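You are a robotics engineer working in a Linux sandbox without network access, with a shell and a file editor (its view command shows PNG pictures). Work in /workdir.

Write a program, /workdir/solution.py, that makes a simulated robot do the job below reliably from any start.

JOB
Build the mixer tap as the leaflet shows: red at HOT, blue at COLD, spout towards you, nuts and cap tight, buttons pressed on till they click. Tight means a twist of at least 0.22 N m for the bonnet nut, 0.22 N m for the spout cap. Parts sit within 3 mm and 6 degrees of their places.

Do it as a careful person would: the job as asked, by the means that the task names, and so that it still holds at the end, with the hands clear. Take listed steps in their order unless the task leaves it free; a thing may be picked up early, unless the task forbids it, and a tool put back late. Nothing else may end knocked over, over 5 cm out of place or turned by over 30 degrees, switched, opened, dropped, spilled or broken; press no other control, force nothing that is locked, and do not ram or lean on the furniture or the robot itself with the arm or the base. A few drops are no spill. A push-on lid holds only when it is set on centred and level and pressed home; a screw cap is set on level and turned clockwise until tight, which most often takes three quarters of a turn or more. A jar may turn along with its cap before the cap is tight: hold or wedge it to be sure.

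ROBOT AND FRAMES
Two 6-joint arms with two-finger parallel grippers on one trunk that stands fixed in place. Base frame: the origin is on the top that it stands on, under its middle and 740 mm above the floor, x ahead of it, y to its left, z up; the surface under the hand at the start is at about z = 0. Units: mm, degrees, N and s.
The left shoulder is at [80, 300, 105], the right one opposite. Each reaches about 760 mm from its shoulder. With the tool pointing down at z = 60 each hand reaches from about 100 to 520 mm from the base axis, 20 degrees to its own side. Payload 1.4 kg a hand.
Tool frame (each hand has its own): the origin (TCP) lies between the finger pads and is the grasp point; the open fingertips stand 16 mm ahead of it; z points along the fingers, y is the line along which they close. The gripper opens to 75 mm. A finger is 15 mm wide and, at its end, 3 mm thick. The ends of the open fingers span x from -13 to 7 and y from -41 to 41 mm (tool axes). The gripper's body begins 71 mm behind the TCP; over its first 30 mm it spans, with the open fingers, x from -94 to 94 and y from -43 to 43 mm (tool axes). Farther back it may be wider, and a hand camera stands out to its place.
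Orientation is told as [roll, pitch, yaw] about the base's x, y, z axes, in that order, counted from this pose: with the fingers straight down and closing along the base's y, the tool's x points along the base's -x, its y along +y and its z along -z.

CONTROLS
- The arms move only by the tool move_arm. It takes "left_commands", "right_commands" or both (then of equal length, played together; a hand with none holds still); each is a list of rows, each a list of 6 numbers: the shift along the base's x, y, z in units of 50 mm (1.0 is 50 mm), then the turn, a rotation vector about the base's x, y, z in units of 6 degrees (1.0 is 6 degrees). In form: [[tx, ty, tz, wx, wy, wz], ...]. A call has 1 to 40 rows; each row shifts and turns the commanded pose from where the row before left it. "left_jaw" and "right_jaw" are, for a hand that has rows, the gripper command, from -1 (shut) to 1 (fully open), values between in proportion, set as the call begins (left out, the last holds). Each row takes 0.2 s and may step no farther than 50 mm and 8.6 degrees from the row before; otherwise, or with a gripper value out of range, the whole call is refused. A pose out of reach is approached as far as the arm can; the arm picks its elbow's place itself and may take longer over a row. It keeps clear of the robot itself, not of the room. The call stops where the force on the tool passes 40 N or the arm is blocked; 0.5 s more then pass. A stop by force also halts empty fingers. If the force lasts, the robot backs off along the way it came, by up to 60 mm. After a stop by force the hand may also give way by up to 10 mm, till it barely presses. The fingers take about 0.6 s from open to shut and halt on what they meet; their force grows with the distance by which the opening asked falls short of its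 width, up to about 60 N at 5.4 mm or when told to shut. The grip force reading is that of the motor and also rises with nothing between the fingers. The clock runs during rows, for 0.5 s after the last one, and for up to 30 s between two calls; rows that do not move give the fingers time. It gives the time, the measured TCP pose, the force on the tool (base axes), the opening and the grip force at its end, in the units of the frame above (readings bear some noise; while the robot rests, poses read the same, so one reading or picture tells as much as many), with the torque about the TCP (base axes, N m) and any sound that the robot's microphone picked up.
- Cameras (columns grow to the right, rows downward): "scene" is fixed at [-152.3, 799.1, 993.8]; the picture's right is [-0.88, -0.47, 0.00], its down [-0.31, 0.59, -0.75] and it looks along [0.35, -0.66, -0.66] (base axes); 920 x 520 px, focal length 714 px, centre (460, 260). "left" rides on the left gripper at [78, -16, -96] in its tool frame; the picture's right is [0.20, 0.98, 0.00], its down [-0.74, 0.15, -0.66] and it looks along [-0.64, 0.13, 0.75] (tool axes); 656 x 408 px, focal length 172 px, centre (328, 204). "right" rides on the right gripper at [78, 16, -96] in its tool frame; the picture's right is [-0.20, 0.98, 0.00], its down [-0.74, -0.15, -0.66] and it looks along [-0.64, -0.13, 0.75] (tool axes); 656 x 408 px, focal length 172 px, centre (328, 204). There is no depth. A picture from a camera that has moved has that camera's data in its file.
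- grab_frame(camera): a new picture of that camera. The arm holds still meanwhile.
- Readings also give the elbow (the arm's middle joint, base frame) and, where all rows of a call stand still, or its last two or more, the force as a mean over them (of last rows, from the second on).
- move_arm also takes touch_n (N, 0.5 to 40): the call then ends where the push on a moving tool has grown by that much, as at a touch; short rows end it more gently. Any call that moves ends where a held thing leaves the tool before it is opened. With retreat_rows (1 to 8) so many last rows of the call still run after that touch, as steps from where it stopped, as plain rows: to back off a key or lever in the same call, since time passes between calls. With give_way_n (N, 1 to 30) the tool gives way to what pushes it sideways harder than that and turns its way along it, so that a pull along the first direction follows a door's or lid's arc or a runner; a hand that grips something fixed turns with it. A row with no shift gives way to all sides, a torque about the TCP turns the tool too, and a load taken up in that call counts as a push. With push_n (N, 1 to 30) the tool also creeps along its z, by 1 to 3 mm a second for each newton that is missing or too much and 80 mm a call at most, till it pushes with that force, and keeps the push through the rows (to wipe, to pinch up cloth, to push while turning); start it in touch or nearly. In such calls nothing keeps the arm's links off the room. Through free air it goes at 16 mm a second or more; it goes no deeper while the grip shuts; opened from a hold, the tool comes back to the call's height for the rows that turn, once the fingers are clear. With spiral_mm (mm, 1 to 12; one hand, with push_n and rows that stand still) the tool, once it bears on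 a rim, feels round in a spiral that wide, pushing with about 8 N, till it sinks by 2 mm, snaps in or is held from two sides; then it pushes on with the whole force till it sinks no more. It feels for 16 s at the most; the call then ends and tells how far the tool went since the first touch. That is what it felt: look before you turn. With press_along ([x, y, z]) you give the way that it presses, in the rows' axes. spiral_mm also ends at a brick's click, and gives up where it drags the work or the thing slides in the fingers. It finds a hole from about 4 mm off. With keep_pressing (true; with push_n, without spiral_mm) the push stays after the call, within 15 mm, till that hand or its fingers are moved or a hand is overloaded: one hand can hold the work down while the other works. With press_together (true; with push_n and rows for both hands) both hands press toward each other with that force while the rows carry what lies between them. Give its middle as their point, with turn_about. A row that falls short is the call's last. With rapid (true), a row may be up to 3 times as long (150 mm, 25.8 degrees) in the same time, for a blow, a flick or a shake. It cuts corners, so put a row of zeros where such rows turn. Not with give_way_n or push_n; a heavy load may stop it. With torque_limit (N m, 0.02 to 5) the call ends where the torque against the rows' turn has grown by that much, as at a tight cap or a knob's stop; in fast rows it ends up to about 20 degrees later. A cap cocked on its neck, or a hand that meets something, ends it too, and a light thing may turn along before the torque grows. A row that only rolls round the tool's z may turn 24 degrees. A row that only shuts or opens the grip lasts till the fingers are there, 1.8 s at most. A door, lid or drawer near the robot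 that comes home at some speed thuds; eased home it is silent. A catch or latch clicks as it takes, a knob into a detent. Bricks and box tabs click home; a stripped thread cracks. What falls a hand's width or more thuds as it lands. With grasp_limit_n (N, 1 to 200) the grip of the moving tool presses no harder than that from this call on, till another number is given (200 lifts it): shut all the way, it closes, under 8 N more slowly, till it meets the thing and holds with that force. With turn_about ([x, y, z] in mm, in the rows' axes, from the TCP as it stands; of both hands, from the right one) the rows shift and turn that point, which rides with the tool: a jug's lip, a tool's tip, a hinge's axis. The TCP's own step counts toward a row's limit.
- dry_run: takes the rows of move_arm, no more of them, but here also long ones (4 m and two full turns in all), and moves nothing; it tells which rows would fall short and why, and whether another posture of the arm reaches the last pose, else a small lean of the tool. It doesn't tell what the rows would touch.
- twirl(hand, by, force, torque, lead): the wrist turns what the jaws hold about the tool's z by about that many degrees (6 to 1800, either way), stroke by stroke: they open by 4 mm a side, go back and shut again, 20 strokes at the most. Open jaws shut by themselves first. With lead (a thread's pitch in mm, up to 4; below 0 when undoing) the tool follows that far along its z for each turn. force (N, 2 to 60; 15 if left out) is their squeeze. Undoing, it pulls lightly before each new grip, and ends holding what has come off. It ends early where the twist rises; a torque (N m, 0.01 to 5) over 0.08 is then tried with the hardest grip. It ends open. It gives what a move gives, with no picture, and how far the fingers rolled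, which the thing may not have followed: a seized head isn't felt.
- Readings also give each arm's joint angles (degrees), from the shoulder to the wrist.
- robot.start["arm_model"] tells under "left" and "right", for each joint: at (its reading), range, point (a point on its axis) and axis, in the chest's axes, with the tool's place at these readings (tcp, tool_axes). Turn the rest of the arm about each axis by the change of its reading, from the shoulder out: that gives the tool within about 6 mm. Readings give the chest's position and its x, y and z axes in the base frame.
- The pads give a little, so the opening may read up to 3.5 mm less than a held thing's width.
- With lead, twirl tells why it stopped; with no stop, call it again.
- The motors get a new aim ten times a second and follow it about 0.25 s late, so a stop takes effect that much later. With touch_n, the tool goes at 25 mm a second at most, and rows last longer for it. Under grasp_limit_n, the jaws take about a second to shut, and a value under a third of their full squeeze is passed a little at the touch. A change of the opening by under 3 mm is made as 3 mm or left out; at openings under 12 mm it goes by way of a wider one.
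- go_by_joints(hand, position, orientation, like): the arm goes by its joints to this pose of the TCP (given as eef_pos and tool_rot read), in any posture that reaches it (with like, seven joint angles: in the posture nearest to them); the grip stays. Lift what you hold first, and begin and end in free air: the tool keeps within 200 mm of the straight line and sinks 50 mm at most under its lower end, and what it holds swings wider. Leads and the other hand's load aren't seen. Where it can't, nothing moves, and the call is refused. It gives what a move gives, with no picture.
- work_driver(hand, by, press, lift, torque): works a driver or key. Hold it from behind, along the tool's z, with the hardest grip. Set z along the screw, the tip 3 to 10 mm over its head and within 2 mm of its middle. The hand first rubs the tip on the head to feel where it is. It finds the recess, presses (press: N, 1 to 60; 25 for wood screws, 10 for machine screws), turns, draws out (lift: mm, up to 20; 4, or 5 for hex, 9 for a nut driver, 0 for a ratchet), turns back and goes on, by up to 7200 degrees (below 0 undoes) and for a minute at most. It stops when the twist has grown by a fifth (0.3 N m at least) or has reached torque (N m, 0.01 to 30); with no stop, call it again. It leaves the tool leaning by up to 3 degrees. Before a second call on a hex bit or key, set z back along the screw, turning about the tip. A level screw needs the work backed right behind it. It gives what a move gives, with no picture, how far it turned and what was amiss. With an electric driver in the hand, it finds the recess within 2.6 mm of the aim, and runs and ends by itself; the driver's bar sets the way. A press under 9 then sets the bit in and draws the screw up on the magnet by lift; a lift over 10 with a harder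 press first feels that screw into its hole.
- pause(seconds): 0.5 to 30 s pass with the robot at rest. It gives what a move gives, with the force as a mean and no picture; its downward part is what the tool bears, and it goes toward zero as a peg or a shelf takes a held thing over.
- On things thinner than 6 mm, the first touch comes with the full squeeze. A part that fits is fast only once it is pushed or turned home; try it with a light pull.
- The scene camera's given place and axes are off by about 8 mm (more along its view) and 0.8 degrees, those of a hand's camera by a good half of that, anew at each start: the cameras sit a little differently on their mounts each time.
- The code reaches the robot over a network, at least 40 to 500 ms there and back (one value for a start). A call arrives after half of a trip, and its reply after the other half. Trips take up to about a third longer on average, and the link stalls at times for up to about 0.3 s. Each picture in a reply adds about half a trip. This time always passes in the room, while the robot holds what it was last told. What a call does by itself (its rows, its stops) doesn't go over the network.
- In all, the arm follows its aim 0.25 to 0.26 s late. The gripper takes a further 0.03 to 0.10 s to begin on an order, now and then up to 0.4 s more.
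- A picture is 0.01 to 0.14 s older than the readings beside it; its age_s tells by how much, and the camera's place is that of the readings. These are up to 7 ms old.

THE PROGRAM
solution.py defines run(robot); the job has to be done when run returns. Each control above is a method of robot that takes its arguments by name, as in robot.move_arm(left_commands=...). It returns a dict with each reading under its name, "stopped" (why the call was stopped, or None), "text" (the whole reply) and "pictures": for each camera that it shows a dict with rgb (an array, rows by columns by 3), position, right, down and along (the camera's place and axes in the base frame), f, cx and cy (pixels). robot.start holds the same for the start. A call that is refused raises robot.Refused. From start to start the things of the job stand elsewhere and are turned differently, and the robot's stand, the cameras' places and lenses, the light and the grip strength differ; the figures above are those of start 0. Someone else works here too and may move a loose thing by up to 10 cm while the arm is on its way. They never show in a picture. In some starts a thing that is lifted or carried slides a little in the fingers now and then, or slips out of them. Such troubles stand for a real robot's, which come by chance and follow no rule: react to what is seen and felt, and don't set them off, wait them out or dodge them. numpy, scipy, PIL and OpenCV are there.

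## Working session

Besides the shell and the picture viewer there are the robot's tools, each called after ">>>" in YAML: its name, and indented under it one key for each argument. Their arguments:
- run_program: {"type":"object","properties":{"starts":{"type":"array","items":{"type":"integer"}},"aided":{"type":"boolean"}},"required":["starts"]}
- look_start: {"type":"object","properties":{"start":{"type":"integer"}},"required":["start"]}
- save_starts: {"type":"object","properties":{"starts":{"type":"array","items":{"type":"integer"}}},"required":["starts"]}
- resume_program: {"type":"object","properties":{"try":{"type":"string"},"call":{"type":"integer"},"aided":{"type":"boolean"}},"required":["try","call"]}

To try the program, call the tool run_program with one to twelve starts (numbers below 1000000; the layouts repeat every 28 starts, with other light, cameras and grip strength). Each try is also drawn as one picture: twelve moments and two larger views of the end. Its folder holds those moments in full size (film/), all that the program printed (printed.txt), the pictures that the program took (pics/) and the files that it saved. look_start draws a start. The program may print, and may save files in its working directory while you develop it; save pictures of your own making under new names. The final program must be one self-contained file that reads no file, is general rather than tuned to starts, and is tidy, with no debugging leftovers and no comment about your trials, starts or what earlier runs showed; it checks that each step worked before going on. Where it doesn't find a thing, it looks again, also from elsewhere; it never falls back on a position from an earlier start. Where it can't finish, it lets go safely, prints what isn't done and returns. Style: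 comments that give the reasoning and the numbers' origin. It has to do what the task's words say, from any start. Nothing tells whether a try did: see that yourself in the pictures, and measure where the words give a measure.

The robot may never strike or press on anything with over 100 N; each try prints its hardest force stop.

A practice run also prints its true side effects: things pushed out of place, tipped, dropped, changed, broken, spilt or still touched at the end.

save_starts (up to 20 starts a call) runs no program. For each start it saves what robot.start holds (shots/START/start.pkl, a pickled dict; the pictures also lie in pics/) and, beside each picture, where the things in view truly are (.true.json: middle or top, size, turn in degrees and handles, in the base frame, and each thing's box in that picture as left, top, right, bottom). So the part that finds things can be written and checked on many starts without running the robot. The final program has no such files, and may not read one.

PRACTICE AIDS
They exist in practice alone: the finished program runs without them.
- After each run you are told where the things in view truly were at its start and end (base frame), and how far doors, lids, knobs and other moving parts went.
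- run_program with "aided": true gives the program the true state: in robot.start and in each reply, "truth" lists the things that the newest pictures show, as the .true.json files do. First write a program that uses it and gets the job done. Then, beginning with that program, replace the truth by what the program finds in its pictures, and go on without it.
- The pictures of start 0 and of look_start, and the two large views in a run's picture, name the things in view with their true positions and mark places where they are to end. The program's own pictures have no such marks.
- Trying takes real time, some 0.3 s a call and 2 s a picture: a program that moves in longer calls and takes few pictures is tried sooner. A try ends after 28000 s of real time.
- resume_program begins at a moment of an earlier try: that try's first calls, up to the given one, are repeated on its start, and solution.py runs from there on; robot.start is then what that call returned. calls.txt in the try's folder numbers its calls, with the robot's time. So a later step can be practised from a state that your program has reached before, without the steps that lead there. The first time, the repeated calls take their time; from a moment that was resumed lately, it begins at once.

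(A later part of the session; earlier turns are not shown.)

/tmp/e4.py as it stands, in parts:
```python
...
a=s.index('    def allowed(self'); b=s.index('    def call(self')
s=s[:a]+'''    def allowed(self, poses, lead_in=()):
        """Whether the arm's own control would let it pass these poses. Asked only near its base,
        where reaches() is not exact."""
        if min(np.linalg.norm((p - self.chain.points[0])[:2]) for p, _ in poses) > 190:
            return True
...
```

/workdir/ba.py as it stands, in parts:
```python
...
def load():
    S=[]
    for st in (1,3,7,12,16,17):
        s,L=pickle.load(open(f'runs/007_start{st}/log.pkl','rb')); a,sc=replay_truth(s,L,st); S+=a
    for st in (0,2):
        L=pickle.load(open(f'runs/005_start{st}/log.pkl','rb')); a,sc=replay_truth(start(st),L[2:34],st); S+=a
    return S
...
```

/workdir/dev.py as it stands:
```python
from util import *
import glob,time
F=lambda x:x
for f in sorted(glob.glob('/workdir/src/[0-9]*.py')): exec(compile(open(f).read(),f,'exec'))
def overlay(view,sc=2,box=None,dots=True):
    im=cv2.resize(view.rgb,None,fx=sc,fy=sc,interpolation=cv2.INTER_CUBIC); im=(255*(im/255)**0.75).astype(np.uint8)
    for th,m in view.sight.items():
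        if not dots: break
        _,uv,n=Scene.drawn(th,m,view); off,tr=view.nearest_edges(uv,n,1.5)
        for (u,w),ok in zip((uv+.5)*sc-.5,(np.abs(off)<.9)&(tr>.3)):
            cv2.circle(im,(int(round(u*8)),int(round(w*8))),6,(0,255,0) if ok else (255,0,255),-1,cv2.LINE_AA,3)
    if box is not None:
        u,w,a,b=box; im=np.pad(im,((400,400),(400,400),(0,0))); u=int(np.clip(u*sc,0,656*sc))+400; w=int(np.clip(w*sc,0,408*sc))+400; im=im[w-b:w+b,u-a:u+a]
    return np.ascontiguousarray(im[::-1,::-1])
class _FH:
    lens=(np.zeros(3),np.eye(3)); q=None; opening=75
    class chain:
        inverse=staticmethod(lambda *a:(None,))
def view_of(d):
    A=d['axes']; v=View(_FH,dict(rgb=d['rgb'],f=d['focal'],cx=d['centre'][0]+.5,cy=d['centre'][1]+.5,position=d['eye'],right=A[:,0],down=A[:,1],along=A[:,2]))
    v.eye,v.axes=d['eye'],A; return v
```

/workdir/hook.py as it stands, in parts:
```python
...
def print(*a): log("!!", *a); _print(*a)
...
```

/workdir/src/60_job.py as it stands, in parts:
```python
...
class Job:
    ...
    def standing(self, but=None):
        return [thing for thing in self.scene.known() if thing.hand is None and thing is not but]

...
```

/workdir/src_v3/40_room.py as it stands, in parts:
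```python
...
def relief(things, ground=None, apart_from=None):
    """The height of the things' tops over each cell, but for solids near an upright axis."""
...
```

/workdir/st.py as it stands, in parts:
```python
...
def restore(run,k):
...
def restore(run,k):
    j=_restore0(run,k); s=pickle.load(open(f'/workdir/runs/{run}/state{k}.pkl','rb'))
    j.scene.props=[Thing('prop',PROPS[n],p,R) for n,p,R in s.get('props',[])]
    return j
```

```bash
cd /workdir; sed -n 1,330p src/60_job*
```

```text
# ---------------------------------------------------------------------------- the job

class Kind(NamedTuple):
    """How a kind of part is found, held and mounted; lengths in mm."""
    stands: float    # height of its foot as it is laid out
    width: float     # between the fingers
    tips: float      # height of the fingertips over its foot: low to hold it, high to let it in
    lean: int        # degrees that the hand may lean and still push it home without tilting it
    gates: tuple     # heights of its foot at which it meets a post or a stem
    lowest: float = 0        # and at which the fingers can take it no farther
    headings: tuple = ROUND  # to try in the search


STEM_TOP = 113
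KINDS = {  # in the order of the search: large and plain things first
    "base plate": Kind(14, 55, -3, 25, (MIDDLE_TOP, SIDE_TOP), 34.5, LONG),
    "deck cover": Kind(0, 58, 4, 25, (MIDDLE_TOP, SIDE_TOP), 0, LONG),
    "spout": Kind(8, 41, 4, 30, (MIDDLE_TOP,), 0, POINTED),
    "bell cover": Kind(0, 51, 8, 25, (STEM_TOP, 80)),
    "tap knob": Kind(0, 43, 5, 20, (STEM_TOP,)),
    "spout cap": Kind(0, 40, 3, 20, (MIDDLE_TOP,), MIDDLE_TOP - 3),
    "bonnet nut": Kind(0, 39, 2.5, 15, (STEM_TOP, STEM_TOP - 10, SIDE_TOP), SIDE_TOP - 3),
    "bearing ring": Kind(0, 41, 1.5, 20, (MIDDLE_TOP,)),
    "hot cartridge": Kind(6, 10, 34, 10, (SIDE_TOP,)),
    "cold cartridge": Kind(6, 10, 34, 10, (SIDE_TOP,)),
    "diverter": Kind(6, 15, 16, 10, (MIDDLE_TOP,), 95),
    "hot button": Kind(0, 20, 2.5, 10, (STEM_TOP,)),
    "cold button": Kind(0, 20, 2.5, 10, (STEM_TOP,)),
    "valve seat": Kind(0, 19, 4.5, 10, (SIDE_TOP,), 70.7),
}
# How much higher than usual the fingers hold these to screw them on. A stroke of twirl ends up
# to 3 mm higher or lower; under a nut there is room, under the cap lies a ring that drags the spout.
SCREWED = {"bonnet nut": -4, "spout cap": 2}
THREAD = 2  # mm a turn

# The leaflet's steps: the part, its post and the height of its foot when it is home.
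HOT, MIDDLE, COLD = PITCH, 0.0, -PITCH
LEAFLET = [("base plate", MIDDLE, BOARD), ("deck cover", MIDDLE, 35.2),
           ("valve seat", HOT, 38), ("valve seat", COLD, 38),
           ("hot cartridge", HOT, 47.5), ("cold cartridge", COLD, 47.5),
           ("bonnet nut", HOT, 65.8), ("bonnet nut", COLD, 65.8),
           ("bell cover", HOT, 51), ("bell cover", COLD, 51),
           ("tap knob", HOT, 84.3), ("tap knob", COLD, 84.3),
           ("hot button", HOT, 108.5), ("cold button", COLD, 108.5),
           ("diverter", MIDDLE, 80), ("bearing ring", MIDDLE, 51), ("spout", MIDDLE, 59.3),
           ("bearing ring", MIDDLE, 91.7), ("spout cap", MIDDLE, 99)]

# Places (x, y, z), yaws and leans from which the hands' cameras cover the table, well above
# the tallest post; the last of each is where that hand waits while the other one works.
ROUNDS = {
    "right": [((330, -200, 155), 0, 5), ((330, -90, 155), 45, 8), ((400, -20, 150), 25, 25),
              ((220, -60, 150), 20, 0), ((190, -220, 150), 10, 0), ((210, -370, 150), -20, 0),
              ((340, -370, 150), -15, 5), ((450, -340, 150), -10, 20), ((430, -190, 155), 10, 20),
              ((230, -300, 160), 0, 3)],
    "left": [((470, 170, 140), -10, 20), ((330, 200, 140), 0, 5), ((300, 60, 140), -50, 10),
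             ((200, 190, 140), -10, 0), ((210, 410, 165), 30, 3)],
}


class Plan(NamedTuple):
    """Angles in degrees, counted from the part's own axes."""
    cost: float
    lean: float
    take: float  # the hand's yaw as it takes the part
    put: float   # and as it sets it down
    tilt: float  # by which the part is then still tilted


class Grasp:
    """The hand round a part with the pose p, R: the pads' last 5 mm lie on its axis."""

    def __init__(self, arm, part, p, R, yaw, lean, obstacles, spare=10):
        kind = KINDS[part.name]
        self.yaw, self.opening, self.R = yaw, min(75, kind.width + spare), R @ attitude(yaw, lean)
        height = kind.tips + 5 * np.cos(lean * RAD) + 7 * abs(np.sin(lean * RAD))  # a tip is 14 mm wide
        self.p = p + height * R[:, 2] - 11 * self.R[:, 2]
        self.up = unit(UP - self.R[2, 1] * self.R[:, 1])  # the steepest way out, along the pads
        # The fingertips stay 1 mm above what is under them, as long as 3.5 mm of the part are held.
        cloud = hand_cloud(arm.side, self.opening)
        self.lift = max(0, obstacles.lifts(cloud @ self.R.T + self.p)[0] + 1.6)
        self.p = self.p + min(self.lift, 5) * self.up
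        points = cloud @ self.R.T + self.p
        self.room = obstacles.clearance(points)
        self.fits = (self.room >= 0 and self.lift < min(4.7, part.shape.top - kind.tips - 3.2)
                     and (points[:, 2] + 0.06 * cloud[:, 2]).min() > 0)  # 3 degrees off the table
        self.hover = part.shape.summit(p, R) + 8 - (self.p + 16 * self.R[:, 2])[2]

    def pose(self, up=0.0):
        return self.p + up * self.up, self.R


class Job:
    def __init__(self, robot):
        self.scene = Scene()
        self.right, self.left = (Arm(robot, self.scene, name) for name in ("right", "left"))
        self.body = self.scene.add("body", SHAPES["body"], swell=0)
        self.body.loose = False
        self.parts = [self.scene.add(name, SHAPES[name]) for name, _, _ in LEAFLET]
        self.spout = next(part for part in self.parts if part.name == "spout")
        self.steps = list(LEAFLET)  # those that are still to do
        self.ground = None

    # ------------------------------------------------------------------------ looking round

    def standing(self, but=None):
        return [thing for thing in self.scene.known() if thing.hand is None and thing is not but]

    def obstacles(self, but=None, apart_from=None):
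        return Obstacles(relief(self.standing(but), self.ground, apart_from))

    def around(self, part):
        """What the hand has to keep clear of as it takes a part; the spout's own tube counts."""
        return self.obstacles(None, part.p) if part is self.spout else self.obstacles(part)

    def survey(self):
        scene, views = self.scene, []
        for arm in (self.right, self.left):
            arm.go(arm.line(np.r_[arm.p[:2] - (15, 0), 150], attitude(0, 8), 30), rest=0)
            for place, yaw, lean in ROUNDS[arm.name]:
                arm.go(arm.line(np.array(place, float), attitude(yaw, lean), 35), rest=3)
                views.append(arm.look())
                if self.body.p is None:
                    self.find_body(views[-1])
            if self.body.p is None:
                raise Trouble("the tap's body is not to be seen")
        scene.pin(self.body)
        for _ in range(2):  # each part that is found places the cameras better for the rest
            self.review(views)
            search = Search(scene, views)
            for name in KINDS:
                for part in self.parts:
                    if part.name == name and part.p is None:
                        self.find(part, search, (KINDS[name].stands,), 0.33)
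            scene.props = [Thing("prop", PROPS[part.name], part.p, part.R)
                           for part in self.standing() if part.name in PROPS]
        self.ground, self.right.wall = furniture(search, self.standing() + scene.props)

    def review(self, views):
        """Fits the scene to earlier pictures once more."""
        for view in views:
            self.scene.absorb(view)
        for arm in (self.right, self.left):
            arm.note(arm.reply)

    def find_body(self, view):
        """The red and the blue label tell roughly where the body is; its edges do the rest."""
        headings = [turn(angle * UP) for angle in range(-45, 46, 3)]
        found = Search(self.scene, [view]).by_colour(self.body.shape, 0, headings, 1.0)
        if found and found[0][0] > 0.6:
            self.scene.put(self.body, *found[0][1:], (25, 25, 0, 0, 0, 6))
            self.scene.absorb(view)

    def find(self, part, search, heights, least):
        """Looks for a part that stands upright at one of these heights, its edges met that well."""
        attitudes = [turn(angle * UP) for angle in KINDS[part.name].headings]
        taken = relief(self.standing(part))
        found = [guess for z in heights for guess in search.candidates(part.shape, z, attitudes, taken < z + 3)]
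        found = [guess for guess in found if guess[0] > 0.45 and guess[1] > least]
        if found:
            self.scene.put(part, *max(found, key=lambda guess: guess[0] * guess[1] ** 2)[2:], (2, 2, 0.2, 0, 0, 1))
        return part.p is not None

    def find_fallen(self, part, search, within):
        """Looks for a part in any pose, within so many mm of where it was lost."""
        score, p, R = search.fallen(part.shape, KINDS[part.name].headings, part.last_place, within,
                                    relief(self.standing(), self.ground))
        if score > 0.45:
            if slant(R) < 10 and p[2] < 4:
                self.scene.put(part, p * (1, 1, 0), upright(R), (2, 2, 0.2, 0, 0, 1))
            else:
                self.scene.put(part, p, R, (1.5, 1.5, 1.5, 4, 4, 4))
        return part.p is not None

    def seek(self, part):
        """Looks for a part from several sides round where it was lost, then all over the table."""
        near, part.sought, views = part.last_place, True, []
        arm = self.right if near[1] < 60 else self.left
        base = arm.chain.points[0] * (1, 1, 0)
        out = (near - base) * (1, 1, 0)
        above = base + np.clip(np.linalg.norm(out) - 20, 170, 400) * unit(out) + 150 * UP
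        close = [(arm, above, arm.bearing(near) + yaw, 5) for yaw in (70, 0, -70)]
        far = [(hand, np.array(place, float), yaw, lean) for hand in (self.right, self.left)
               for place, yaw, lean in ROUNDS[hand.name]]
        for stops, within in ((close, 130), (far, 700)):
            views += filter(None, (self.view_from(*stop) for stop in stops))
            search, heights = Search(self.scene, views), {0, KINDS[part.name].stands}
            if len(views) > 1 and (self.find(part, search, heights, 0.55) or self.find_fallen(part, search, within)
                                   or self.find(part, search, heights, 0.33)):
                return self.review(views)

    def view_from(self, arm, place, yaw, lean):
        """A picture from a place, or None. If it must, the hand leans farther outwards, or
        keeps nearer to the middle of the table."""
        inwards, obstacles = unit(((300, -150 * arm.side, 0) - place) * (1, 1, 0)), self.obstacles()
        for shift, more in product((0, 40, 80), (0, 8, 16, 24)):
            p = place + shift * inwards
            R = turn(-more * turn(arm.bearing(p) * UP)[:, 1]) @ attitude(yaw, lean)
            if arm.reaches(p, R, 1) and obstacles.clearance(hand_cloud(arm.side, 75) @ R.T + p) >= 5:
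                try:
                    self.travel(arm, p, R, 75)
                    return arm.look()
                except Trouble as trouble:
                    print(f"Leaving out a viewpoint: {trouble}.")
        return None

    def watch(self, arm):
        """Takes a picture, and gives up the place of any loose part that it should show well but doesn't."""
        view = arm.look()
        gone = [thing for thing, marks in view.sight.items()
                if thing.loose and thing.hand is None and thing.support < 0.27
                and len(marks) > 20 and np.linalg.norm(thing.p - view.eye) < 300 and view.inside(thing.middle(), 50)]
        for thing in gone:
            thing.lose()
        if gone:
            raise Trouble(f"the {gone[0].name} is not where it was")
        return view

    def confirm(self, arm, part):
        view = self.watch(arm)
        if part is self.spout and not part.loose and part in view.sight:
            self.scene.swing(part, view)
        if (part.support or 0) < 0.35:
            part.lose()
            raise Trouble(f"the {part.name} is not where it should be")

    # ------------------------------------------------------------------------ planning

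    @staticmethod
    def holds(arm, part, p, R, yaws, lean, obstacles, rise=None):
        """Cost and yaw of the best way for the hand to fit round a part at p, R, coming from above."""
        options = []
        for yaw in yaws:
            tool = R @ attitude(yaw, lean)
            aside = abs(wrapped(heading(tool) - arm.bearing(p)))
            if aside > 112 or tool[2, 2] > -0.45:
                continue
            grasp = Grasp(arm, part, p, R, yaw, lean, obstacles)
            failures = sum(np.linalg.norm((p - place)[:2]) < 15 and abs(wrapped(heading(tool) - failed)) < 20
                           for place, failed in part.tried)
            if grasp.fits:
                cost = 60 / (grasp.room + 1.5) + aside / 20 + 20 * abs(tool[2, 1]) + 2 * grasp.lift + 5 * failures
                options.append((cost, grasp))
        for cost, grasp in sorted(options, key=lambda option: option[0]):
            poses = [grasp.pose(rise or grasp.hover), grasp.pose()]
            if all(arm.reaches(*pose, 3, grasp.opening) for pose in poses) and arm.may_visit(poses):
                return cost, grasp.yaw
        return None

    def plan(self, arm, part, p, R, rise, most, slack=0):
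        """The cheapest way for a hand that leans at most so far to take a part and set it down
        at the pose p, R, coming from so many mm above; the part may stay tilted by the slack."""
        here, there, best = self.around(part), self.obstacles(part, p), None
        choices = {ROUND: [(YAWS, YAWS)],
                   LONG: [([by], [by + end]) for by in (90, -90) for end in (0, 180)],
                   POINTED: [([by], [by]) for by in range(-40, 41, 10)]}[KINDS[part.name].headings]
        for lean in sorted(range(-most, most + 1, 5), key=abs):
            if best and best.cost < abs(lean) / 2 + 7:
                break
            tilt = np.clip(lean, -slack, slack)
            for takes, puts in choices:
                take = self.holds(arm, part, part.p, part.R, takes, lean, here)
                put = take and self.holds(arm, part, p, R, puts, lean - tilt, there, rise)
                if put and (best is None or take[0] + put[0] + abs(lean) / 2 < best.cost):
                    best = Plan(take[0] + put[0] + abs(lean) / 2, lean, take[1], put[1], tilt)
        return best

    def relay_spot(self, part, R):
        """A clear spot on the table between the two arms for a part with the axes R."""
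        free = (relief(self.standing(part), self.ground) == 0).astype(np.uint8)
        room = cv2.distanceTransform(free, cv2.DIST_L2, 5) * CELL
        cloud = part.shape.cloud @ R.T
        tightest = np.full_like(room, 35)
        for x, y in cv2.convexHull((cloud[:, :2] / CELL).astype(np.int32))[:, 0].tolist() + [(0, 0)]:
            tightest = np.minimum(tightest, np.roll(room, (-x, -y), (0, 1)))
        merit = tightest - 100 * (tightest < 5) - 0.2 * np.linalg.norm(GRID - (240, 0), axis=2)
        return np.r_[GRID[np.unravel_index(merit.argmax(), merit.shape)], -part.shape.lowest(R)]

    # ------------------------------------------------------------------------ taking

    def travel(self, arm, p, R, opening=None):
        self.park(self.left if arm is self.right else self.right)
        arm.go(arm.route(p, R, self.obstacles(), opening), opening=opening)

    def park(self, arm):
        place, yaw, lean = ROUNDS[arm.name][-1]
        if np.linalg.norm(arm.p - place) > 25:
            arm.go(arm.route(np.array(place, float), attitude(yaw, lean), self.obstacles()))

    def approach(self, arm, part, lean, yaw):
        """Brings the open fingers down round a part, steering by the pictures."""
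        around = self.around(part)

        def grasp():
            return Grasp(arm, part, part.p, part.R, yaw, lean, around, spare)

        for spare in (22, 16, 10):
            if grasp().fits and grasp().room >= 5:
                break
        part.tried.append((part.p, heading(grasp().R)))
        top = grasp().hover
        self.travel(arm, *grasp().pose(top), grasp().opening)
        self.confirm(arm, part)
        arm.settle(*grasp().pose(top), within=spare / 4 - 1, tries=2)
        arm.go(arm.line(*grasp().pose(2.5), 10))
        self.confirm(arm, part)
        arm.settle(*grasp().pose(), within=0.8)

    def take(self, arm, part, lean, yaw):
        kind = KINDS[part.name]
        self.approach(arm, part, lean, yaw)
        opening = arm.opening
        arm.send([], rest=5, opening=0, grasp_limit_n=200 if part is self.spout else 40)
        if abs(arm.opening + 1.5 - kind.width) > 4:  # the pads give by about 1.5 mm
            arm.send([], rest=4, opening=opening)
            raise Trouble(f"the fingers did not close on the {part.name}")
        # The pads centre the part and square it to themselves.
        p, R = (part.p - arm.p) @ arm.R, arm.R.T @ part.R
        R = aligning(R[:, 2], R[:, 2] * (1, 0, 1)) @ R
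        if kind.headings == LONG:
            R = aligning(R[:, 0], np.array([0, np.sign(R[1, 0]), 0])) @ R
        arm.load, arm.gripped, arm.taken_from = part, arm.opening, (part.p, part.R, yaw, lean)
        self.scene.hand_over(part, p * (1, 0, 1), R, arm)
        arm.rise(15, rest=1)
        arm.look()
        part.firm = max(part.support or 0, 0.5)

    @staticmethod
    def over(arm, yaw, lean, p, R):
```

```bash
cd /workdir; sed -n 331,700p src/60_job*
```

```text
        """The tool's pose that brings the part it holds to the pose p, R."""
        part, tool = arm.load, R @ attitude(yaw, lean)
        tool = aligning(tool @ part.R[:, 2], R[:, 2]) @ tool
        if KINDS[part.name].headings != ROUND:
            off = wrapped(heading(R) - heading(tool @ part.R))
            tool = turn(wrapped(2 * off) / 2 * UP) @ tool
        return p - tool @ part.p, tool

    def let_go(self, arm, p, R, spread):
        """Opens the fingers and takes them off the part, which comes to rest at p with the slant of R."""
        part, arm.load = arm.load, None
        held = part.pose()[1]
        self.scene.put(part, p, aligning(held[:, 2], R[:, 2]) @ held, spread)
        arm.send([], rest=4, opening=min(75, KINDS[part.name].width + 10))
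        self.withdraw(arm, part)

    @staticmethod
    def withdraw(arm, part):
        arm.rise(max(8, part.shape.summit(part.p, part.R) + 10 - (arm.p + 16 * arm.R[:, 2])[2]))

    def set_down(self, arm, p, R, yaw, lean, tilt=0):
        """Leaves the held part at the pose p, R; from a tilt it rocks there by itself."""
        part, tilted = arm.load, R @ attitude(yaw, lean - tilt) @ attitude(yaw, lean).T
        rim = part.shape.lowest(R) - part.shape.lowest(tilted)

        def pose(z):
            return self.over(arm, yaw, lean, p + (rim + z) * UP, tilted)

        self.travel(arm, *pose(12))
        arm.look()
        arm.settle(*pose(6), within=1.5, tries=2)
        arm.touch(*pose(-2), 6)
        spread = (3, 3, 0.2, 0, 0, 1) if slant(R) < 5 else (3, 3, 1, 4, 4, 4)
        self.let_go(arm, np.r_[part.pose()[0][:2], p[2]], R, spread)
        self.confirm(arm, part)

    def relay(self, part):
        """Moves a part to where the right hand can take it well, and stands it up on the way.

        The hand rights a toppled part by leaning one way as it takes it and the other way as it
        sets it down. That works only for some ways of lying, so it may be laid such a way first."""
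        goals = [(upright(part.R), 40, 0)]
        if slant(part.R) > 30 and KINDS[part.name].headings == ROUND:
            safe = 0.45 * np.arctan2(part.shape.cloud[:, 0].max(), part.shape.top / 2) / RAD  # of its tipping angle
            goals = [(upright(part.R), 75, safe)]
            goals += [(aligning(UP, turn(way * UP)[:, 0]), 120, 0) for way in (240, 0, 120, 45)]
        for R, *limits in goals:
            spot = self.relay_spot(part, R)
            plans = [(self.plan(arm, part, spot, R, 15, *limits), arm) for arm in (self.left, self.right)]
            plans = [(plan, arm) for plan, arm in plans if plan]
            if plans:
                plan, arm = min(plans, key=lambda pair: pair[0])
                self.take(arm, part, plan.lean, plan.take)
                return self.set_down(arm, spot, R, plan.put, plan.lean, plan.tilt)
        raise Trouble(f"neither hand can take the {part.name}")

    # ------------------------------------------------------------------------ mounting

    def insert(self, axis, depth, yaw, lean):
        """Threads the part in the right hand on to its post and takes it down to a height."""
        arm, part = self.right, self.right.load
        kind, clicks = KINDS[part.name], arm.clicks

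        def pose(z):
            return self.over(arm, yaw, lean, axis + z * UP, self.body.R)

        def foot():
            return part.pose()[0] - axis

        def align(z):
            for _ in range(3):
                if np.linalg.norm(foot()[:2]) < 0.5 and foot()[2] < z + 4:
                    break
                arm.settle(*pose(z), within=0.4, tries=2)
                arm.look()

        def arrived(gate, end):
            arm.look()
            return arm.clicks > clicks or foot()[2] < end + min(4, (gate - end) / 2)

        part.tried.append((axis, heading(pose(0)[1])))
        self.travel(arm, *pose(kind.gates[0] + 9))
        arm.look()
        for gate, end in zip(kind.gates, [gate + 4 for gate in kind.gates[1:]] + [depth]):
            # Where something bears the part at the end, aim past it: the arm gives by 3 N a mm.
            beyond = 4 * (end == depth and (depth != kind.lowest or part.name in SCREWED))
            for _ in range(4):
                align(gate + 3)
                arm.touch(*pose(end - beyond), 10)
                if arrived(gate, end):
                    break
                if part.name != "valve seat" or foot()[2] > gate - 1:
                    arm.push(10, 3, spiral_mm=3)
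                    if arrived(gate, end):
                        break
                arm.go(arm.line(*pose(gate + 4), 6))
                arm.look()
            else:
                arm.go(arm.line(*pose(kind.gates[0] + 9), 6))
                raise Trouble(f"the {part.name} does not go down its post")

    def place(self, part, axis, home):
        """Takes a part and leaves it on its post."""
        kind, arm = KINDS[part.name], self.right
        depth = max(home, kind.lowest)
        goal = axis + depth * UP, self.body.R, kind.gates[0] + 9 - depth, kind.lean
        plan = self.plan(arm, part, *goal)
        if not self.spout.loose and self.covered(part) < 90 and (plan is None or plan.cost > 30):
            self.swivel(45 * np.sign((part.p - axis) @ self.body.R[:, 1]), within=6)
            plan = self.plan(arm, part, *goal)
        for _ in range(2):
            if plan is None:
                self.relay(part)
                plan = self.plan(arm, part, *goal)
        if plan is None:
            raise Trouble(f"the hand finds no way to mount the {part.name}")
        self.take(arm, part, plan.lean, plan.take)
        self.insert(axis, depth, plan.put, plan.lean)
        rests = part.pose()[0][2] if part.name in SCREWED else home
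        part.loose = False
        self.let_go(arm, axis + rests * UP, self.body.R, (0.5, 0.5, 1.5, 0.7, 0.7, 1.5 * (kind.headings != ROUND)))
        if part.name != "valve seat":  # that drops out of sight; the cartridge's height will tell
            self.confirm(arm, part)

    def stroke(self, part, axis, yaw, by, **options):
        """Turns a threaded part with one stroke of the wrist; the hand drifts with each, so it
        is centred first. Tells whether the twist stopped it."""
        arm = self.right
        grasp = Grasp(arm, part, axis + part.p[2] * UP, np.eye(3), yaw, 0, self.around(part), 20)
        arm.settle(*grasp.pose(SCREWED[part.name]), within=0.8)
        reply = arm.call("twirl", hand=arm.name, by=by, lead=np.sign(by) * THREAD, **options)
        arm.lose_step()
        if arm.opening < grasp.opening - 8:
            arm.send([], rest=4, opening=grasp.opening)
        return "torque asked" in reply["text"]

    def tighten(self, part, axis, home):
        """Turns until the twist passes 0.35 N m twice running: 0.22 and a margin for the friction."""
        arm, tight = self.right, 0
        part.R = np.eye(3)
        hold = self.holds(arm, part, part.p, part.R, range(30, 91, 15), 0, self.around(part))
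        yaw = hold[1] if hold else 60
        self.approach(arm, part, 0, yaw)
        for _ in range(18):  # the threads take some ten strokes
            tight = (tight + 1) * self.stroke(part, axis, yaw, 110, force=25, torque=0.35)
            self.scene.put(part, axis + max(home, part.p[2] - 0.5 * (not tight)) * UP, np.eye(3),
                           (0.5, 0.5, 1, 0.5, 0.5, 0))
            arm.look()
            if tight == 2:
                return self.withdraw(arm, part)
        raise Trouble(f"the {part.name} does not get tight")

    def slacken(self, part, axis):
        part.R = np.eye(3)
        self.approach(self.right, part, 0, -50)
        self.stroke(part, axis, -50, -110, force=60)
        self.withdraw(self.right, part)

    def press(self, part, clicks):
        """Presses a button home with the shut fingertips, harder if it hasn't clicked."""
        arm = self.right
        R = attitude(heading(arm.R), 5)

        def pose(z):
            return part.p + z * UP - 16 * R[:, 2], R

        self.travel(arm, *pose(22))
        arm.send([], rest=5, opening=0, grasp_limit_n=15)
        for force in (20, 30):
            arm.look()
            arm.settle(*pose(15))
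            arm.touch(*pose(7), 4)
            arm.push(force, 8)
            arm.go(arm.line(*pose(24), 5))
            if arm.clicks > clicks:
                break
        else:
            print(f"The {part.name} was pressed with {force} N, but no click was heard.")
        arm.send([], rest=4, opening=50)
        self.confirm(arm, part)

    def over_tube(self, angle, up):
        """The tool's pose over the spout at an angle; at up = 0 the tips are 5 mm under the tube's middle."""
        yaw = heading(self.body.R) + angle
        return self.spout.p + turn(yaw * UP) @ (-110, 0, 58 + up), attitude(yaw)

    def spout_angle(self):
        """Looks along the mounted spout: degrees by which it is turned anticlockwise from the front."""
        self.travel(self.right, *self.over_tube(self.spout_turn(), 27), 40)
        self.confirm(self.right, self.spout)
        return self.spout_turn()

    def spout_turn(self):
        return wrapped(heading(self.spout.R) - heading(self.body.R))

    def swivel(self, goal, within):
        """Turns the mounted spout to an angle, its tube loosely between the fingers."""
        arm, spout = self.right, self.spout
        for lag in (0.7, 1.5, 2.5, 2.5):  # the fingers' play, and more if the soft arm falls short
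            begin = self.spout_angle()
            if abs(begin - goal) < within:
                return
            end = goal + lag * np.sign(goal - begin)
            arm.settle(*self.over_tube(begin, 27), within=2)
            arm.go(arm.line(*self.over_tube(begin, 0), 8))
            arm.send([], rest=5, opening=19.5)
            arm.go([self.over_tube(angle, 0) for angle in np.linspace(begin, end, int(abs(end - begin) / 3) + 3)[1:]])
            arm.settle(*self.over_tube(end, 0))
            spout.R = turn((goal - begin) * UP) @ spout.R
            arm.send([], rest=4, opening=40)
            arm.rise(27)
        raise Trouble("the spout does not turn")

    def clamp_spout(self, cap, axis, home):
        """Tightens the cap. That drags the spout clockwise by 2 to 3 degrees and then locks it,
        so the spout is set off the other way first."""
        ahead = 2.5
        for _ in range(3):
            self.swivel(ahead, within=1.3)
            self.tighten(cap, axis, home)
            angle = self.spout_angle()
            if abs(angle) < 4.3:  # 6 are allowed, and the pictures tell it to one
                return
            self.slacken(cap, axis)
            ahead = np.clip(ahead - angle / 3, 0, 4)
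        self.tighten(cap, axis, home)
        print(f"The spout may be {angle:.0f} degrees off the front.")

    def mount(self, part, post, home):
        axis, clicks = self.body.p + self.body.R @ (0, post, 0), self.right.clicks
        if part.loose and np.linalg.norm(part.p - axis - home * UP) < 2.5 and slant(part.R) < 6:
            part.loose = False  # it was lost from sight, but has found its place
        if part.loose:
            self.place(part, axis, home)
        if "button" in part.name:
            self.press(part, clicks)
        if part.name == "bonnet nut":
            self.tighten(part, axis, home)
        if part.name == "spout cap":
            self.clamp_spout(part, axis, home)
        if abs(part.p[2] - home) > 2.5:
            print(f"The {part.name} sits {part.p[2] - home:.1f} mm too high.")

    def recover(self):
        """Empties both hands after a trouble. A part goes back where it was, unless that is a
        tight holder or where it had fallen."""
        for arm in (self.right, self.left):
            if arm.load:
                part, (p, R, yaw, lean) = arm.load, arm.taken_from
                kind = KINDS[part.name]
                if 2 < slant(R) < 60 or p[2] + part.shape.lowest(R) > 2 + kind.stands * (kind.headings != ROUND):
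                    R = upright(R) if slant(R) < 60 else R
                    p = self.relay_spot(part, R)
                    hold = self.holds(arm, part, p, R, YAWS if kind.headings == ROUND else [yaw], lean,
                                      self.obstacles(), 15)
                    yaw = hold[1] if hold else yaw
                self.set_down(arm, p, R, yaw, lean)

    def do(self, part, post, home):
        for _ in range(10):
            try:
                self.recover()
                for other in [part] + self.parts:
                    if other.p is None and (other is part or not other.sought):
                        self.seek(other)
                    if part.p is None:
                        break
                else:
                    return self.mount(part, post, home)
            except Trouble as trouble:
                print(f"Trouble: {trouble}.")
            if part.p is None and part.sought:
                raise Trouble(f"the {part.name} is nowhere to be seen")
        raise Trouble(f"the {part.name} could not be mounted")

    def covered(self, part):
        """How near a part lies to the line of the mounted spout; less is more in its way."""
        hub = self.body.p
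        return np.inf if part.p is None else distance(part.p[None], hub, hub + self.body.R @ (-160, 0, 0))

    def build(self):
        self.survey()
        while self.steps:
            name, post, home = self.steps[0]
            # Of two like parts, the one that the spout would cover goes first.
            self.do(min((part for part in self.parts if part.name == name and part.loose), key=self.covered), post, home)
            self.steps.pop(0)

    def lower(self, arm):
        """Leaves a part on whatever is under it, if it could not be set down properly."""
        if arm.load:
            arm.touch(arm.p * (1, 1, 0), arm.R, 5)
            arm.load = None
            arm.send([], rest=4, opening=min(75, arm.opening + 12))
            arm.rise(40)

    def finish(self):
        """Empties the hands and takes them clear, as far as that goes."""
        for action in (self.recover, partial(self.lower, self.right), partial(self.lower, self.left),
                       partial(self.park, self.right), partial(self.park, self.left)):
            try:
                action()
            except Trouble as trouble:
                print(f"Trouble: {trouble}.")


def run(robot):
    job = Job(robot)
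    try:
        job.build()
    except Exception as trouble:  # whatever it is, the hands still have to let go
        print(f"Giving up: {trouble}.")
    job.finish()
    if job.steps:
        print("Not done:", ", ".join(name for name, _, _ in job.steps) + ".")
    else:
        print("The tap is built.")
```

```bash
cd /workdir; ls runs | tail -15; cat lg.sh; cat st.py; cat t18.py; grep -n -E "^==|!!|DROP|SEEK|PLAN|DRY" runs/018_start62/log.txt | tail -40 | cut -c1-260
```

```text
017_start48
017_start49
017_start52
017_start67
018_start46
018_start50
018_start51
018_start53
018_start54
018_start55
018_start56
018_start57
018_start62
018_start65
018_start70
#!/bin/bash
# lg.sh run_dir step [width] : one step of the log
awk -v a="step $2 " 'f&&index($0,"== ")==1{exit} index($0,"== ")==1&&index($0,a){f=1} f' runs/$1/log.txt | sed -e "s/ (right hand)//; s/'//g; s/  */ /g; s/\[ /[/g; s/ \]/]/g" | cut -c1-${3:-190}
from dev import *
def restore(run,k):
    s=pickle.load(open(f'/workdir/runs/{run}/state{k}.pkl','rb'))
    class R:
        start=s['start']; Refused=KeyError; dry_run=staticmethod(lambda **k:dict(text=''))
    j=Job(R); j.ground=s['ground']
    if s['cov'].shape==j.scene.cov.shape: j.scene.cov=s['cov']
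    for t,d in zip(j.scene.things,s['things']): t.__dict__.update(d)
    for h,d in zip((j.right,j.left),s['arms']): h.__dict__.update(d); h.note(h.reply)
    return j
_restore0=restore
def restore(run,k):
    j=_restore0(run,k); s=pickle.load(open(f'/workdir/runs/{run}/state{k}.pkl','rb'))
    j.scene.props=[Thing('prop',PROPS[n],p,R) for n,p,R in s.get('props',[])]
    return j
# can a toppled part be righted? per heading of its top
from st import *
import sys
np.set_printoptions(suppress=True,precision=0,linewidth=220)
run,k=sys.argv[1],int(sys.argv[2])
class Done(Exception): pass
for name in sys.argv[3].split(','):
  for at in [(240,0),(200,-150),(430,-100),(350,100),(220,-330)][:int(sys.argv[4])]:
    res=[]
    for hd in range(0,360,45):
        j=restore(run,k); part=[p for p in j.parts if p.name==name][0]; part.loose=True
        for o in j.parts:
            if o.loose and o is not part and o.p is not None and np.linalg.norm(o.p[:2]-at)<60: o.p=None
        part.R=aligning(UP,np.array([np.cos(hd*RAD),np.sin(hd*RAD),0])); part.p=np.r_[at,-part.shape.lowest(part.R)]
        t=time.time(); out=''
        def take(arm,part,lean,yaw):
            global out; out+=f'{arm.name[0]}{lean}'
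        def set_down(arm,p,R,yaw,lean,tilt=0):
            global out; part.p,part.R=p,R; out+='U' if slant(R)<5 else 'L'
        j.take,j.set_down=take,set_down
        try:
            for _ in range(2):
                if slant(part.R)>5: j.relay(part)
        except Trouble: out+='X'
        res.append(f'{out}({time.time()-t:.0f}s)')
    print(name,at,*res,flush=True)
560:  PLAN right tap knob [599.4 108.1   0.3] None
561:!! Trouble: neither hand can take the tap knob.
562:  PLAN right tap knob [599.4 108.1   0.3] None
563:  PLAN left tap knob [599.4 108.1   0.3] None
564:  PLAN right tap knob [599.4 108.1   0.3] None
565:!! Trouble: neither hand can take the tap knob.
566:  PLAN right tap knob [599.4 108.1   0.3] None
567:  PLAN left tap knob [599.4 108.1   0.3] None
568:  PLAN right tap knob [599.4 108.1   0.3] None
569:!! Trouble: neither hand can take the tap knob.
570:  PLAN right tap knob [599.4 108.1   0.3] None
571:  PLAN left tap knob [599.4 108.1   0.3] None
572:  PLAN right tap knob [599.4 108.1   0.3] None
573:!! Trouble: neither hand can take the tap knob.
574:  PLAN right tap knob [599.4 108.1   0.3] None
575:  PLAN left tap knob [599.4 108.1   0.3] None
576:  PLAN right tap knob [599.4 108.1   0.3] None
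577:!! Trouble: neither hand can take the tap knob.
578:  PLAN right tap knob [599.4 108.1   0.3] None
579:  PLAN left tap knob [599.4 108.1   0.3] None
580:  PLAN right tap knob [599.4 108.1   0.3] None
581:!! Trouble: neither hand can take the tap knob.
582:  PLAN right tap knob [599.4 108.1   0.3] None
583:  PLAN left tap knob [599.4 108.1   0.3] None
584:  PLAN right tap knob [599.4 108.1   0.3] None
585:!! Trouble: neither hand can take the tap knob.
586:  PLAN right tap knob [599.4 108.1   0.3] None
587:  PLAN left tap knob [599.4 108.1   0.3] None
588:  PLAN right tap knob [599.4 108.1   0.3] None
589:!! Trouble: neither hand can take the tap knob.
590:  PLAN right tap knob [599.4 108.1   0.3] None
591:  PLAN left tap knob [599.4 108.1   0.3] None
592:  PLAN right tap knob [599.4 108.1   0.3] None
593:!! Trouble: neither hand can take the tap knob.
594:  PLAN right tap knob [599.4 108.1   0.3] None
595:  PLAN left tap knob [599.4 108.1   0.3] None
596:  PLAN right tap knob [599.4 108.1   0.3] None
597:!! Trouble: neither hand can take the tap knob.
612:!! Giving up: the tap knob could not be mounted.
614:!! Not done: tap knob, tap knob, hot button, cold button, diverter, bearing ring, spout, bearing ring, spout cap.
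```

```bash
cd /workdir; grep -v settle runs/018_start56/log.txt | sed -n '/== base plate/,$p' | cut -c1-330 | head -70
```

```text
== base plate 0.0 step 0 call 32 real 56s
  PLAN right base plate [349.8 126.   13.9] None
  PLAN left base plate [349.8 126.   13.9] [ 75.7  35.  -90.  -90.    0. ]
  PLAN right base plate [349.8 126.   13.9] [ 76.7  35.  -90.  -90.    0. ]
  61 #34 l travel/travel 19 {'left_jaw': 1.0} tcp [ 15.5 317.4  35. ] F [-0.8 -0.1  0.7] w 75.1 g 0.0
  LOOK 16 take/approach base plate sup 0.67 at [ 22.9 317.1  13.9] tilt [0. 0.] hd 89.6 sw 0.18 
  63 #36 l take/approach 3  tcp [ 15.8 316.9  30.4] F [0.2 0.  1.2] w 75.1 g 0.0
  LOOK 17 take/approach base plate sup 0.72 at [ 22.9 317.1  13.9] tilt [0. 0.] hd 89.7 sw 0.20 
  67 #39 l relay/take 5 {'grasp_limit_n': 40, 'left_jaw': -1.0} tcp [ 17.1 318.4  27.7] F [-1.2  1.3  2.4] w 54.4 g 35.4
  69 #40 l relay/take 4  tcp [ 17.7 319.1  40.9] F [-0.3  0.2 -1.5] w 54.4 g 35.3 foot [ 23.5 319.   27. ]
  LOOK 18 relay/take base plate sup 0.68 at [ 21.8 318.9  26.5] tilt [0.  0.2] hd 89.9 sw 0.34 inhand [ 3.7  0.3 14.5] -34.7 
  73 #42 l travel/travel 14  tcp [-57.6 158.1  37.9] F [-8.8  4.4 24.1] w 54.4 g 35.3 foot [-51.9 158.5  24.1]
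  LOOK 19 relay/set_down base plate sup 0.6 at [-51.5 157.7  28.9] tilt [-3.8 -0.2] hd 89.7 sw 0.42 inhand [ 3.5  0.3 13.7] -33.5 
!! Trouble: the left hand was stopped on its way (stopped in row 4 (left hand): the force on the tool passed its limit at 43 N (the readings are from after the stop); the commanded pose is now the measured one).
  78 #45 l set_down/travel 12  tcp [ 16.1 320.6  52.2] F [ 0.6 -0.6 -0.1] w 54.4 g 35.8 foot [ 20.4 321.2  38.7]
  DROP base plate [347.4 130.   38.7]
  80 #46 l set_down/travel 4 {'left_jaw': 0.64} tcp [ 18.4 316.7  39. ] F [ 0.2 -0.3  0.4] w 61.4 g 0.1 foot [ 23.1 317.1  25.6]
!! Trouble: the base plate was dropped on purpose.
  84 #47 l travel/travel 14 {'left_jaw': 1.0} tcp [  5.1 325.9 150.5] F [-1.8  1.3 -1.2] w 75.1 g 0.1
  LOOK 20 <genexpr>/view_from 
  88 #49 l travel/travel 17 {'left_jaw': 1.0} tcp [  7.7 326.3 149.2] F [0.2 0.6 0.4] w 75.1 g 0.1
  LOOK 21 <genexpr>/view_from 
  SEEK 1 base plate [350.1 125.9  25.6] [20, 21]
  CAND ['base plate'] 0 2 [(0.89, 0.35, [358.0, 128.0]), (0.58, 0.25, [319.0, 128.0]), (0.5, 0.26, [455.0, 126.0])]
  CAND ['base plate'] 14 2 [(0.9, 0.65, [348.0, 130.0]), (0.5, 0.38, [445.0, 128.0]), (0.6, 0.35, [318.0, 130.0])]
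  PLAN right base plate [348.1 129.6  14. ] None
  PLAN left base plate [348.1 129.6  14. ] [ 84.2  35.  -90.  -90.    0. ]
  PLAN right base plate [348.1 129.6  14. ] [ 85.3  35.  -90.  -90.    0. ]
  95 #51 l travel/travel 16 {'left_jaw': 1.0} tcp [ 16.4 320.8  36.3] F [0.5 0.6 0.1] w 75.1 g 0.0
  LOOK 22 take/approach base plate sup 0.73 at [ 21.1 320.7  13.9] tilt [0. 0.] hd 89.6 sw -0.05 
  97 #53 l take/approach 3  tcp [ 16.1 320.4  30.5] F [ 0.1 -0.5  0.6] w 75.1 g 0.2
  LOOK 23 take/approach base plate sup 0.79 at [ 21.1 320.7  13.9] tilt [0. 0.] hd 89.6 sw -0.05 
  104 #58 l relay/take 5 {'grasp_limit_n': 40, 'left_jaw': -1.0} tcp [ 14.8 321.   27.5] F [-1.2  1.3  0.4] w 54.4 g 35.4
  106 #59 l relay/take 4  tcp [ 15.1 321.5  40.6] F [ 0.  -0.4 -2.1] w 54.4 g 35.4 foot [ 21.3 321.5  26.9]
  LOOK 24 relay/take base plate sup 0.49 at [ 20.1 321.6  26.5] tilt [-0.4  0.3] hd 90.0 sw -0.10 inhand [ 3.2  0.2 14.9] -34.2 
  110 #61 l travel/travel 14  tcp [-56.5 156.6  38. ] F [-8.2  4.1 24.3] w 54.4 g 35.0 foot [-50.  157.   24.2]
  LOOK 25 relay/set_down base plate sup 0.49 at [-50.5 156.3  28.2] tilt [-5.1 -0.3] hd 89.8 sw 0.07 inhand [ 3.2  0.1 13.3] -32.6 
!! Trouble: the left hand was stopped on its way (stopped in row 4 (left hand): the force on the tool passed its limit at 43 N (the readings are from after the stop); the commanded pose is now the measured one).
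  116 #64 l travel/travel 14  tcp [ 14.8 325.1  30.4] F [-0.7  0.   0. ] w 54.4 g 35.3 foot [ 19.  325.5  17.3]
  LOOK 26 recover/set_down base plate sup 0.49 at [ 18.4 325.4  15.9] tilt [ 1.5 -0.7] hd 90.2 sw 0.09 inhand [ 3.3  0.1 13.2] -32.7 
  119 #67 l set_down/touch 6 {'touch_n': 6} tcp [ 18.3 319.6  26.7] F [-0.6  0.5  4.6] w 54.4 g 35.4 foot [ 22.8 319.8  13.8]
  121 #68 l set_down/let_go 4 {'left_jaw': 0.73} tcp [ 16.9 320.5  25.1] F [0.5 0.2 0.8] w 65.3 g 0.2
  123 #69 l let_go/withdraw 5  tcp [ 17.7 318.7  37. ] F [ 1.1 -0.6 -0.4] w 65.3 g 0.0
  LOOK 27 recover/set_down base plate sup 0.78 at [ 23.6 320.3  13.9] tilt [-0.  0.] hd 89.6 sw 0.08 
  PLAN right base plate [350.6 129.1  13.9] None
  PLAN left base plate [350.6 129.1  13.9] [ 89.2  35.  -90.  -90.    0. ]
  PLAN right base plate [350.6 129.1  13.9] [ 90.3  35.  -90.  -90.    0. ]
  126 #71 l travel/travel 9 {'left_jaw': 1.0} tcp [ 16.4 319.3  35.4] F [-0.2  0.   1.3] w 75.1 g 0.1
  LOOK 28 take/approach base plate sup 0.8 at [ 23.8 320.1  13.9] tilt [-0.  0.] hd 89.7 sw -0.02 
  128 #73 l take/approach 3  tcp [ 17.3 319.6  29.9] F [-1.4  0.6 -0.2] w 75.1 g 0.0
  LOOK 29 take/approach base plate sup 0.79 at [ 23.9 320.1  13.8] tilt [-0.  0.] hd 89.7 sw -0.05 
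  133 #76 l relay/take 5 {'grasp_limit_n': 40, 'left_jaw': -1.0} tcp [ 17.7 320.   27.5] F [0.2 0.9 0. ] w 54.4 g 35.7
  134 #77 l relay/take 4  tcp [ 17.1 319.7  41.3] F [ 0.3 -0.1 -0.6] w 54.4 g 35.1 foot [ 23.3 319.6  27.7]
  LOOK 30 relay/take base plate sup 0.56 at [ 22.1 320.2  26.6] tilt [-0.2 -0. ] hd 89.8 sw 0.23 inhand [ 3.7  0.2 14.6] -34.7 
  138 #79 l travel/travel 14  tcp [-54.6 156.2  39.2] F [-10.2   4.4  28.9] w 54.4 g 35.8 foot [-48.6 156.3  25.3]
  LOOK 31 relay/set_down base plate sup 0.61 at [-48.3 155.6  28.8] tilt [-4.7  0.4] hd 89.6 sw 0.31 inhand [ 3.5  0.2 13.7] -33.4 
!! Trouble: the left hand was stopped on its way (stopped in row 4 (left hand): the force on the tool passed its limit at 41 N (the readings are from after the stop); the commanded pose is now the measured one).
  144 #82 l travel/travel 14  tcp [ 17.5 323.9  31.1] F [-0.5 -0.2  0.9] w 54.4 g 35.4 foot [ 21.9 324.4  17.7]
  LOOK 32 recover/set_down base plate sup 0.65 at [ 21.2 323.9  16.3] tilt [ 1.5 -0.6] hd 90.2 sw 0.28 inhand [ 3.3  0.2 13.8] -33.4 
  149 #86 l set_down/touch 6 {'touch_n': 6} tcp [ 19.3 319.1  27.1] F [-0.5 -0.1  3.7] w 54.4 g 35.4 foot [ 24.2 319.5  13.7] stopped in row 6 (left hand): TOUCH
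  151 #87 l set_down/let_go 4 {'left_jaw': 0.73} tcp [ 19.3 319.2  27.2] F [-0.1 -0.4  0.5] w 65.3 g 0.1
  153 #88 l let_go/withdraw 5  tcp [ 19.4 318.9  36.7] F [ 0.2  0.3 -0.6] w 65.3 g 0.1
  LOOK 33 recover/set_down base plate sup 0.77 at [ 25.5 319.9  13.9] tilt [-0. -0.] hd 89.5 sw 0.34 
  PLAN right base plate [352.5 128.7  13.9] None
  PLAN left base plate [352.5 128.7  13.9] [ 94.2  35.  -90.  -90.    0. ]
  PLAN right base plate [352.5 128.7  13.9] [ 95.3  35.  -90.  -90.    0. ]
  157 #90 l travel/travel 9 {'left_jaw': 1.0} tcp [ 17.5 320.9  35.3] F [-0.1  0.7  1. ] w 75.1 g 0.1
  LOOK 34 take/approach base plate sup 0.75 at [ 25.6 319.8  13.9] tilt [-0. -0.] hd 89.5 sw 0.27 
  158 #92 l take/approach 3  tcp [ 19.1 321.2  30.8] F [-1.4 -0.8  0.5] w 75.1 g 0.1
  LOOK 35 take/approach base plate sup 0.76 at [ 25.8 319.8  13.8] tilt [-0. -0.] hd 89.5 sw 0.21 {'cold cartridge': 0.37}
```

```bash
cd /workdir; export OMP_NUM_THREADS=1; ls runs/018_start56 runs/018_start56/film; python3 - <<'E'
import cv2,numpy as np,pickle
from st import *
j=restore('018_start56',0)
print([(t.name,t.p.round()) for t in j.standing()])
print([t.name for t in j.parts if t.p is None])
h=relief(j.standing(),j.ground)
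g=np.clip(h*4,0,255).astype(np.uint8)[::-1,::-1]
g=cv2.resize(g,None,fx=2,fy=2,interpolation=cv2.INTER_NEAREST)
d=pickle.load(open('runs/018_start56/ov/19.pkl','rb'))
im=cv2.resize(d['rgb'][...,::-1],None,fx=1.55,fy=1.55)
out=np.zeros((g.shape[0]+im.shape[0],max(g.shape[1],im.shape[1]),3),np.uint8)
out[:g.shape[0],:g.shape[1]]=g[...,None]; out[g.shape[0]:,:im.shape[1]]=im
cv2.imwrite('v/a.png',out)
E
```

```text
runs/018_start56:
calls.txt
film
film.png
ground.png
log.txt
ov
pics
printed.txt
seek1.pkl
solution.py
state0.pkl
state_seek1.pkl

runs/018_start56/film:
00_0s.png
01_19s.png
02_37s.png
03_63s.png
04_83s.png
05_106s.png
06_119s.png
07_144s.png
08_170s.png
09_202s.png
10_239s.png
11_273s.png
[('body', array([ 328., -191.,    0.])), ('base plate', array([350., 126.,  14.])), ('deck cover', array([323.,  33.,  -0.])), ('valve seat', array([ 211., -112.,   -0.])), ('valve seat', array([252., -68.,   0.])), ('hot cartridge', array([180., 206.,   6.])), ('cold cartridge', array([278., 229.,   6.])), ('bonnet nut', array([ 415., -147.,    0.])), ('bonnet nut', array([431., -41.,   0.])), ('bell cover', array([ 441., -213.,    0.])), ('bell cover', array([ 433., -312.,    0.])), ('tap knob', array([410., 213.,   0.])), ('tap knob', array([496., 201.,   0.])), ('hot button', array([ 180., -203.,   -0.])), ('cold button', array([ 256., -200.,    0.])), ('diverter', array([229., 218.,   6.])), ('bearing ring', array([ 184., -268.,   -0.])), ('spout', array([ 559., -395.,    8.])), ('bearing ring', array([ 248., -338.,    0.])), ('spout cap', array([ 239., -437.,   -0.]))]
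[]
```

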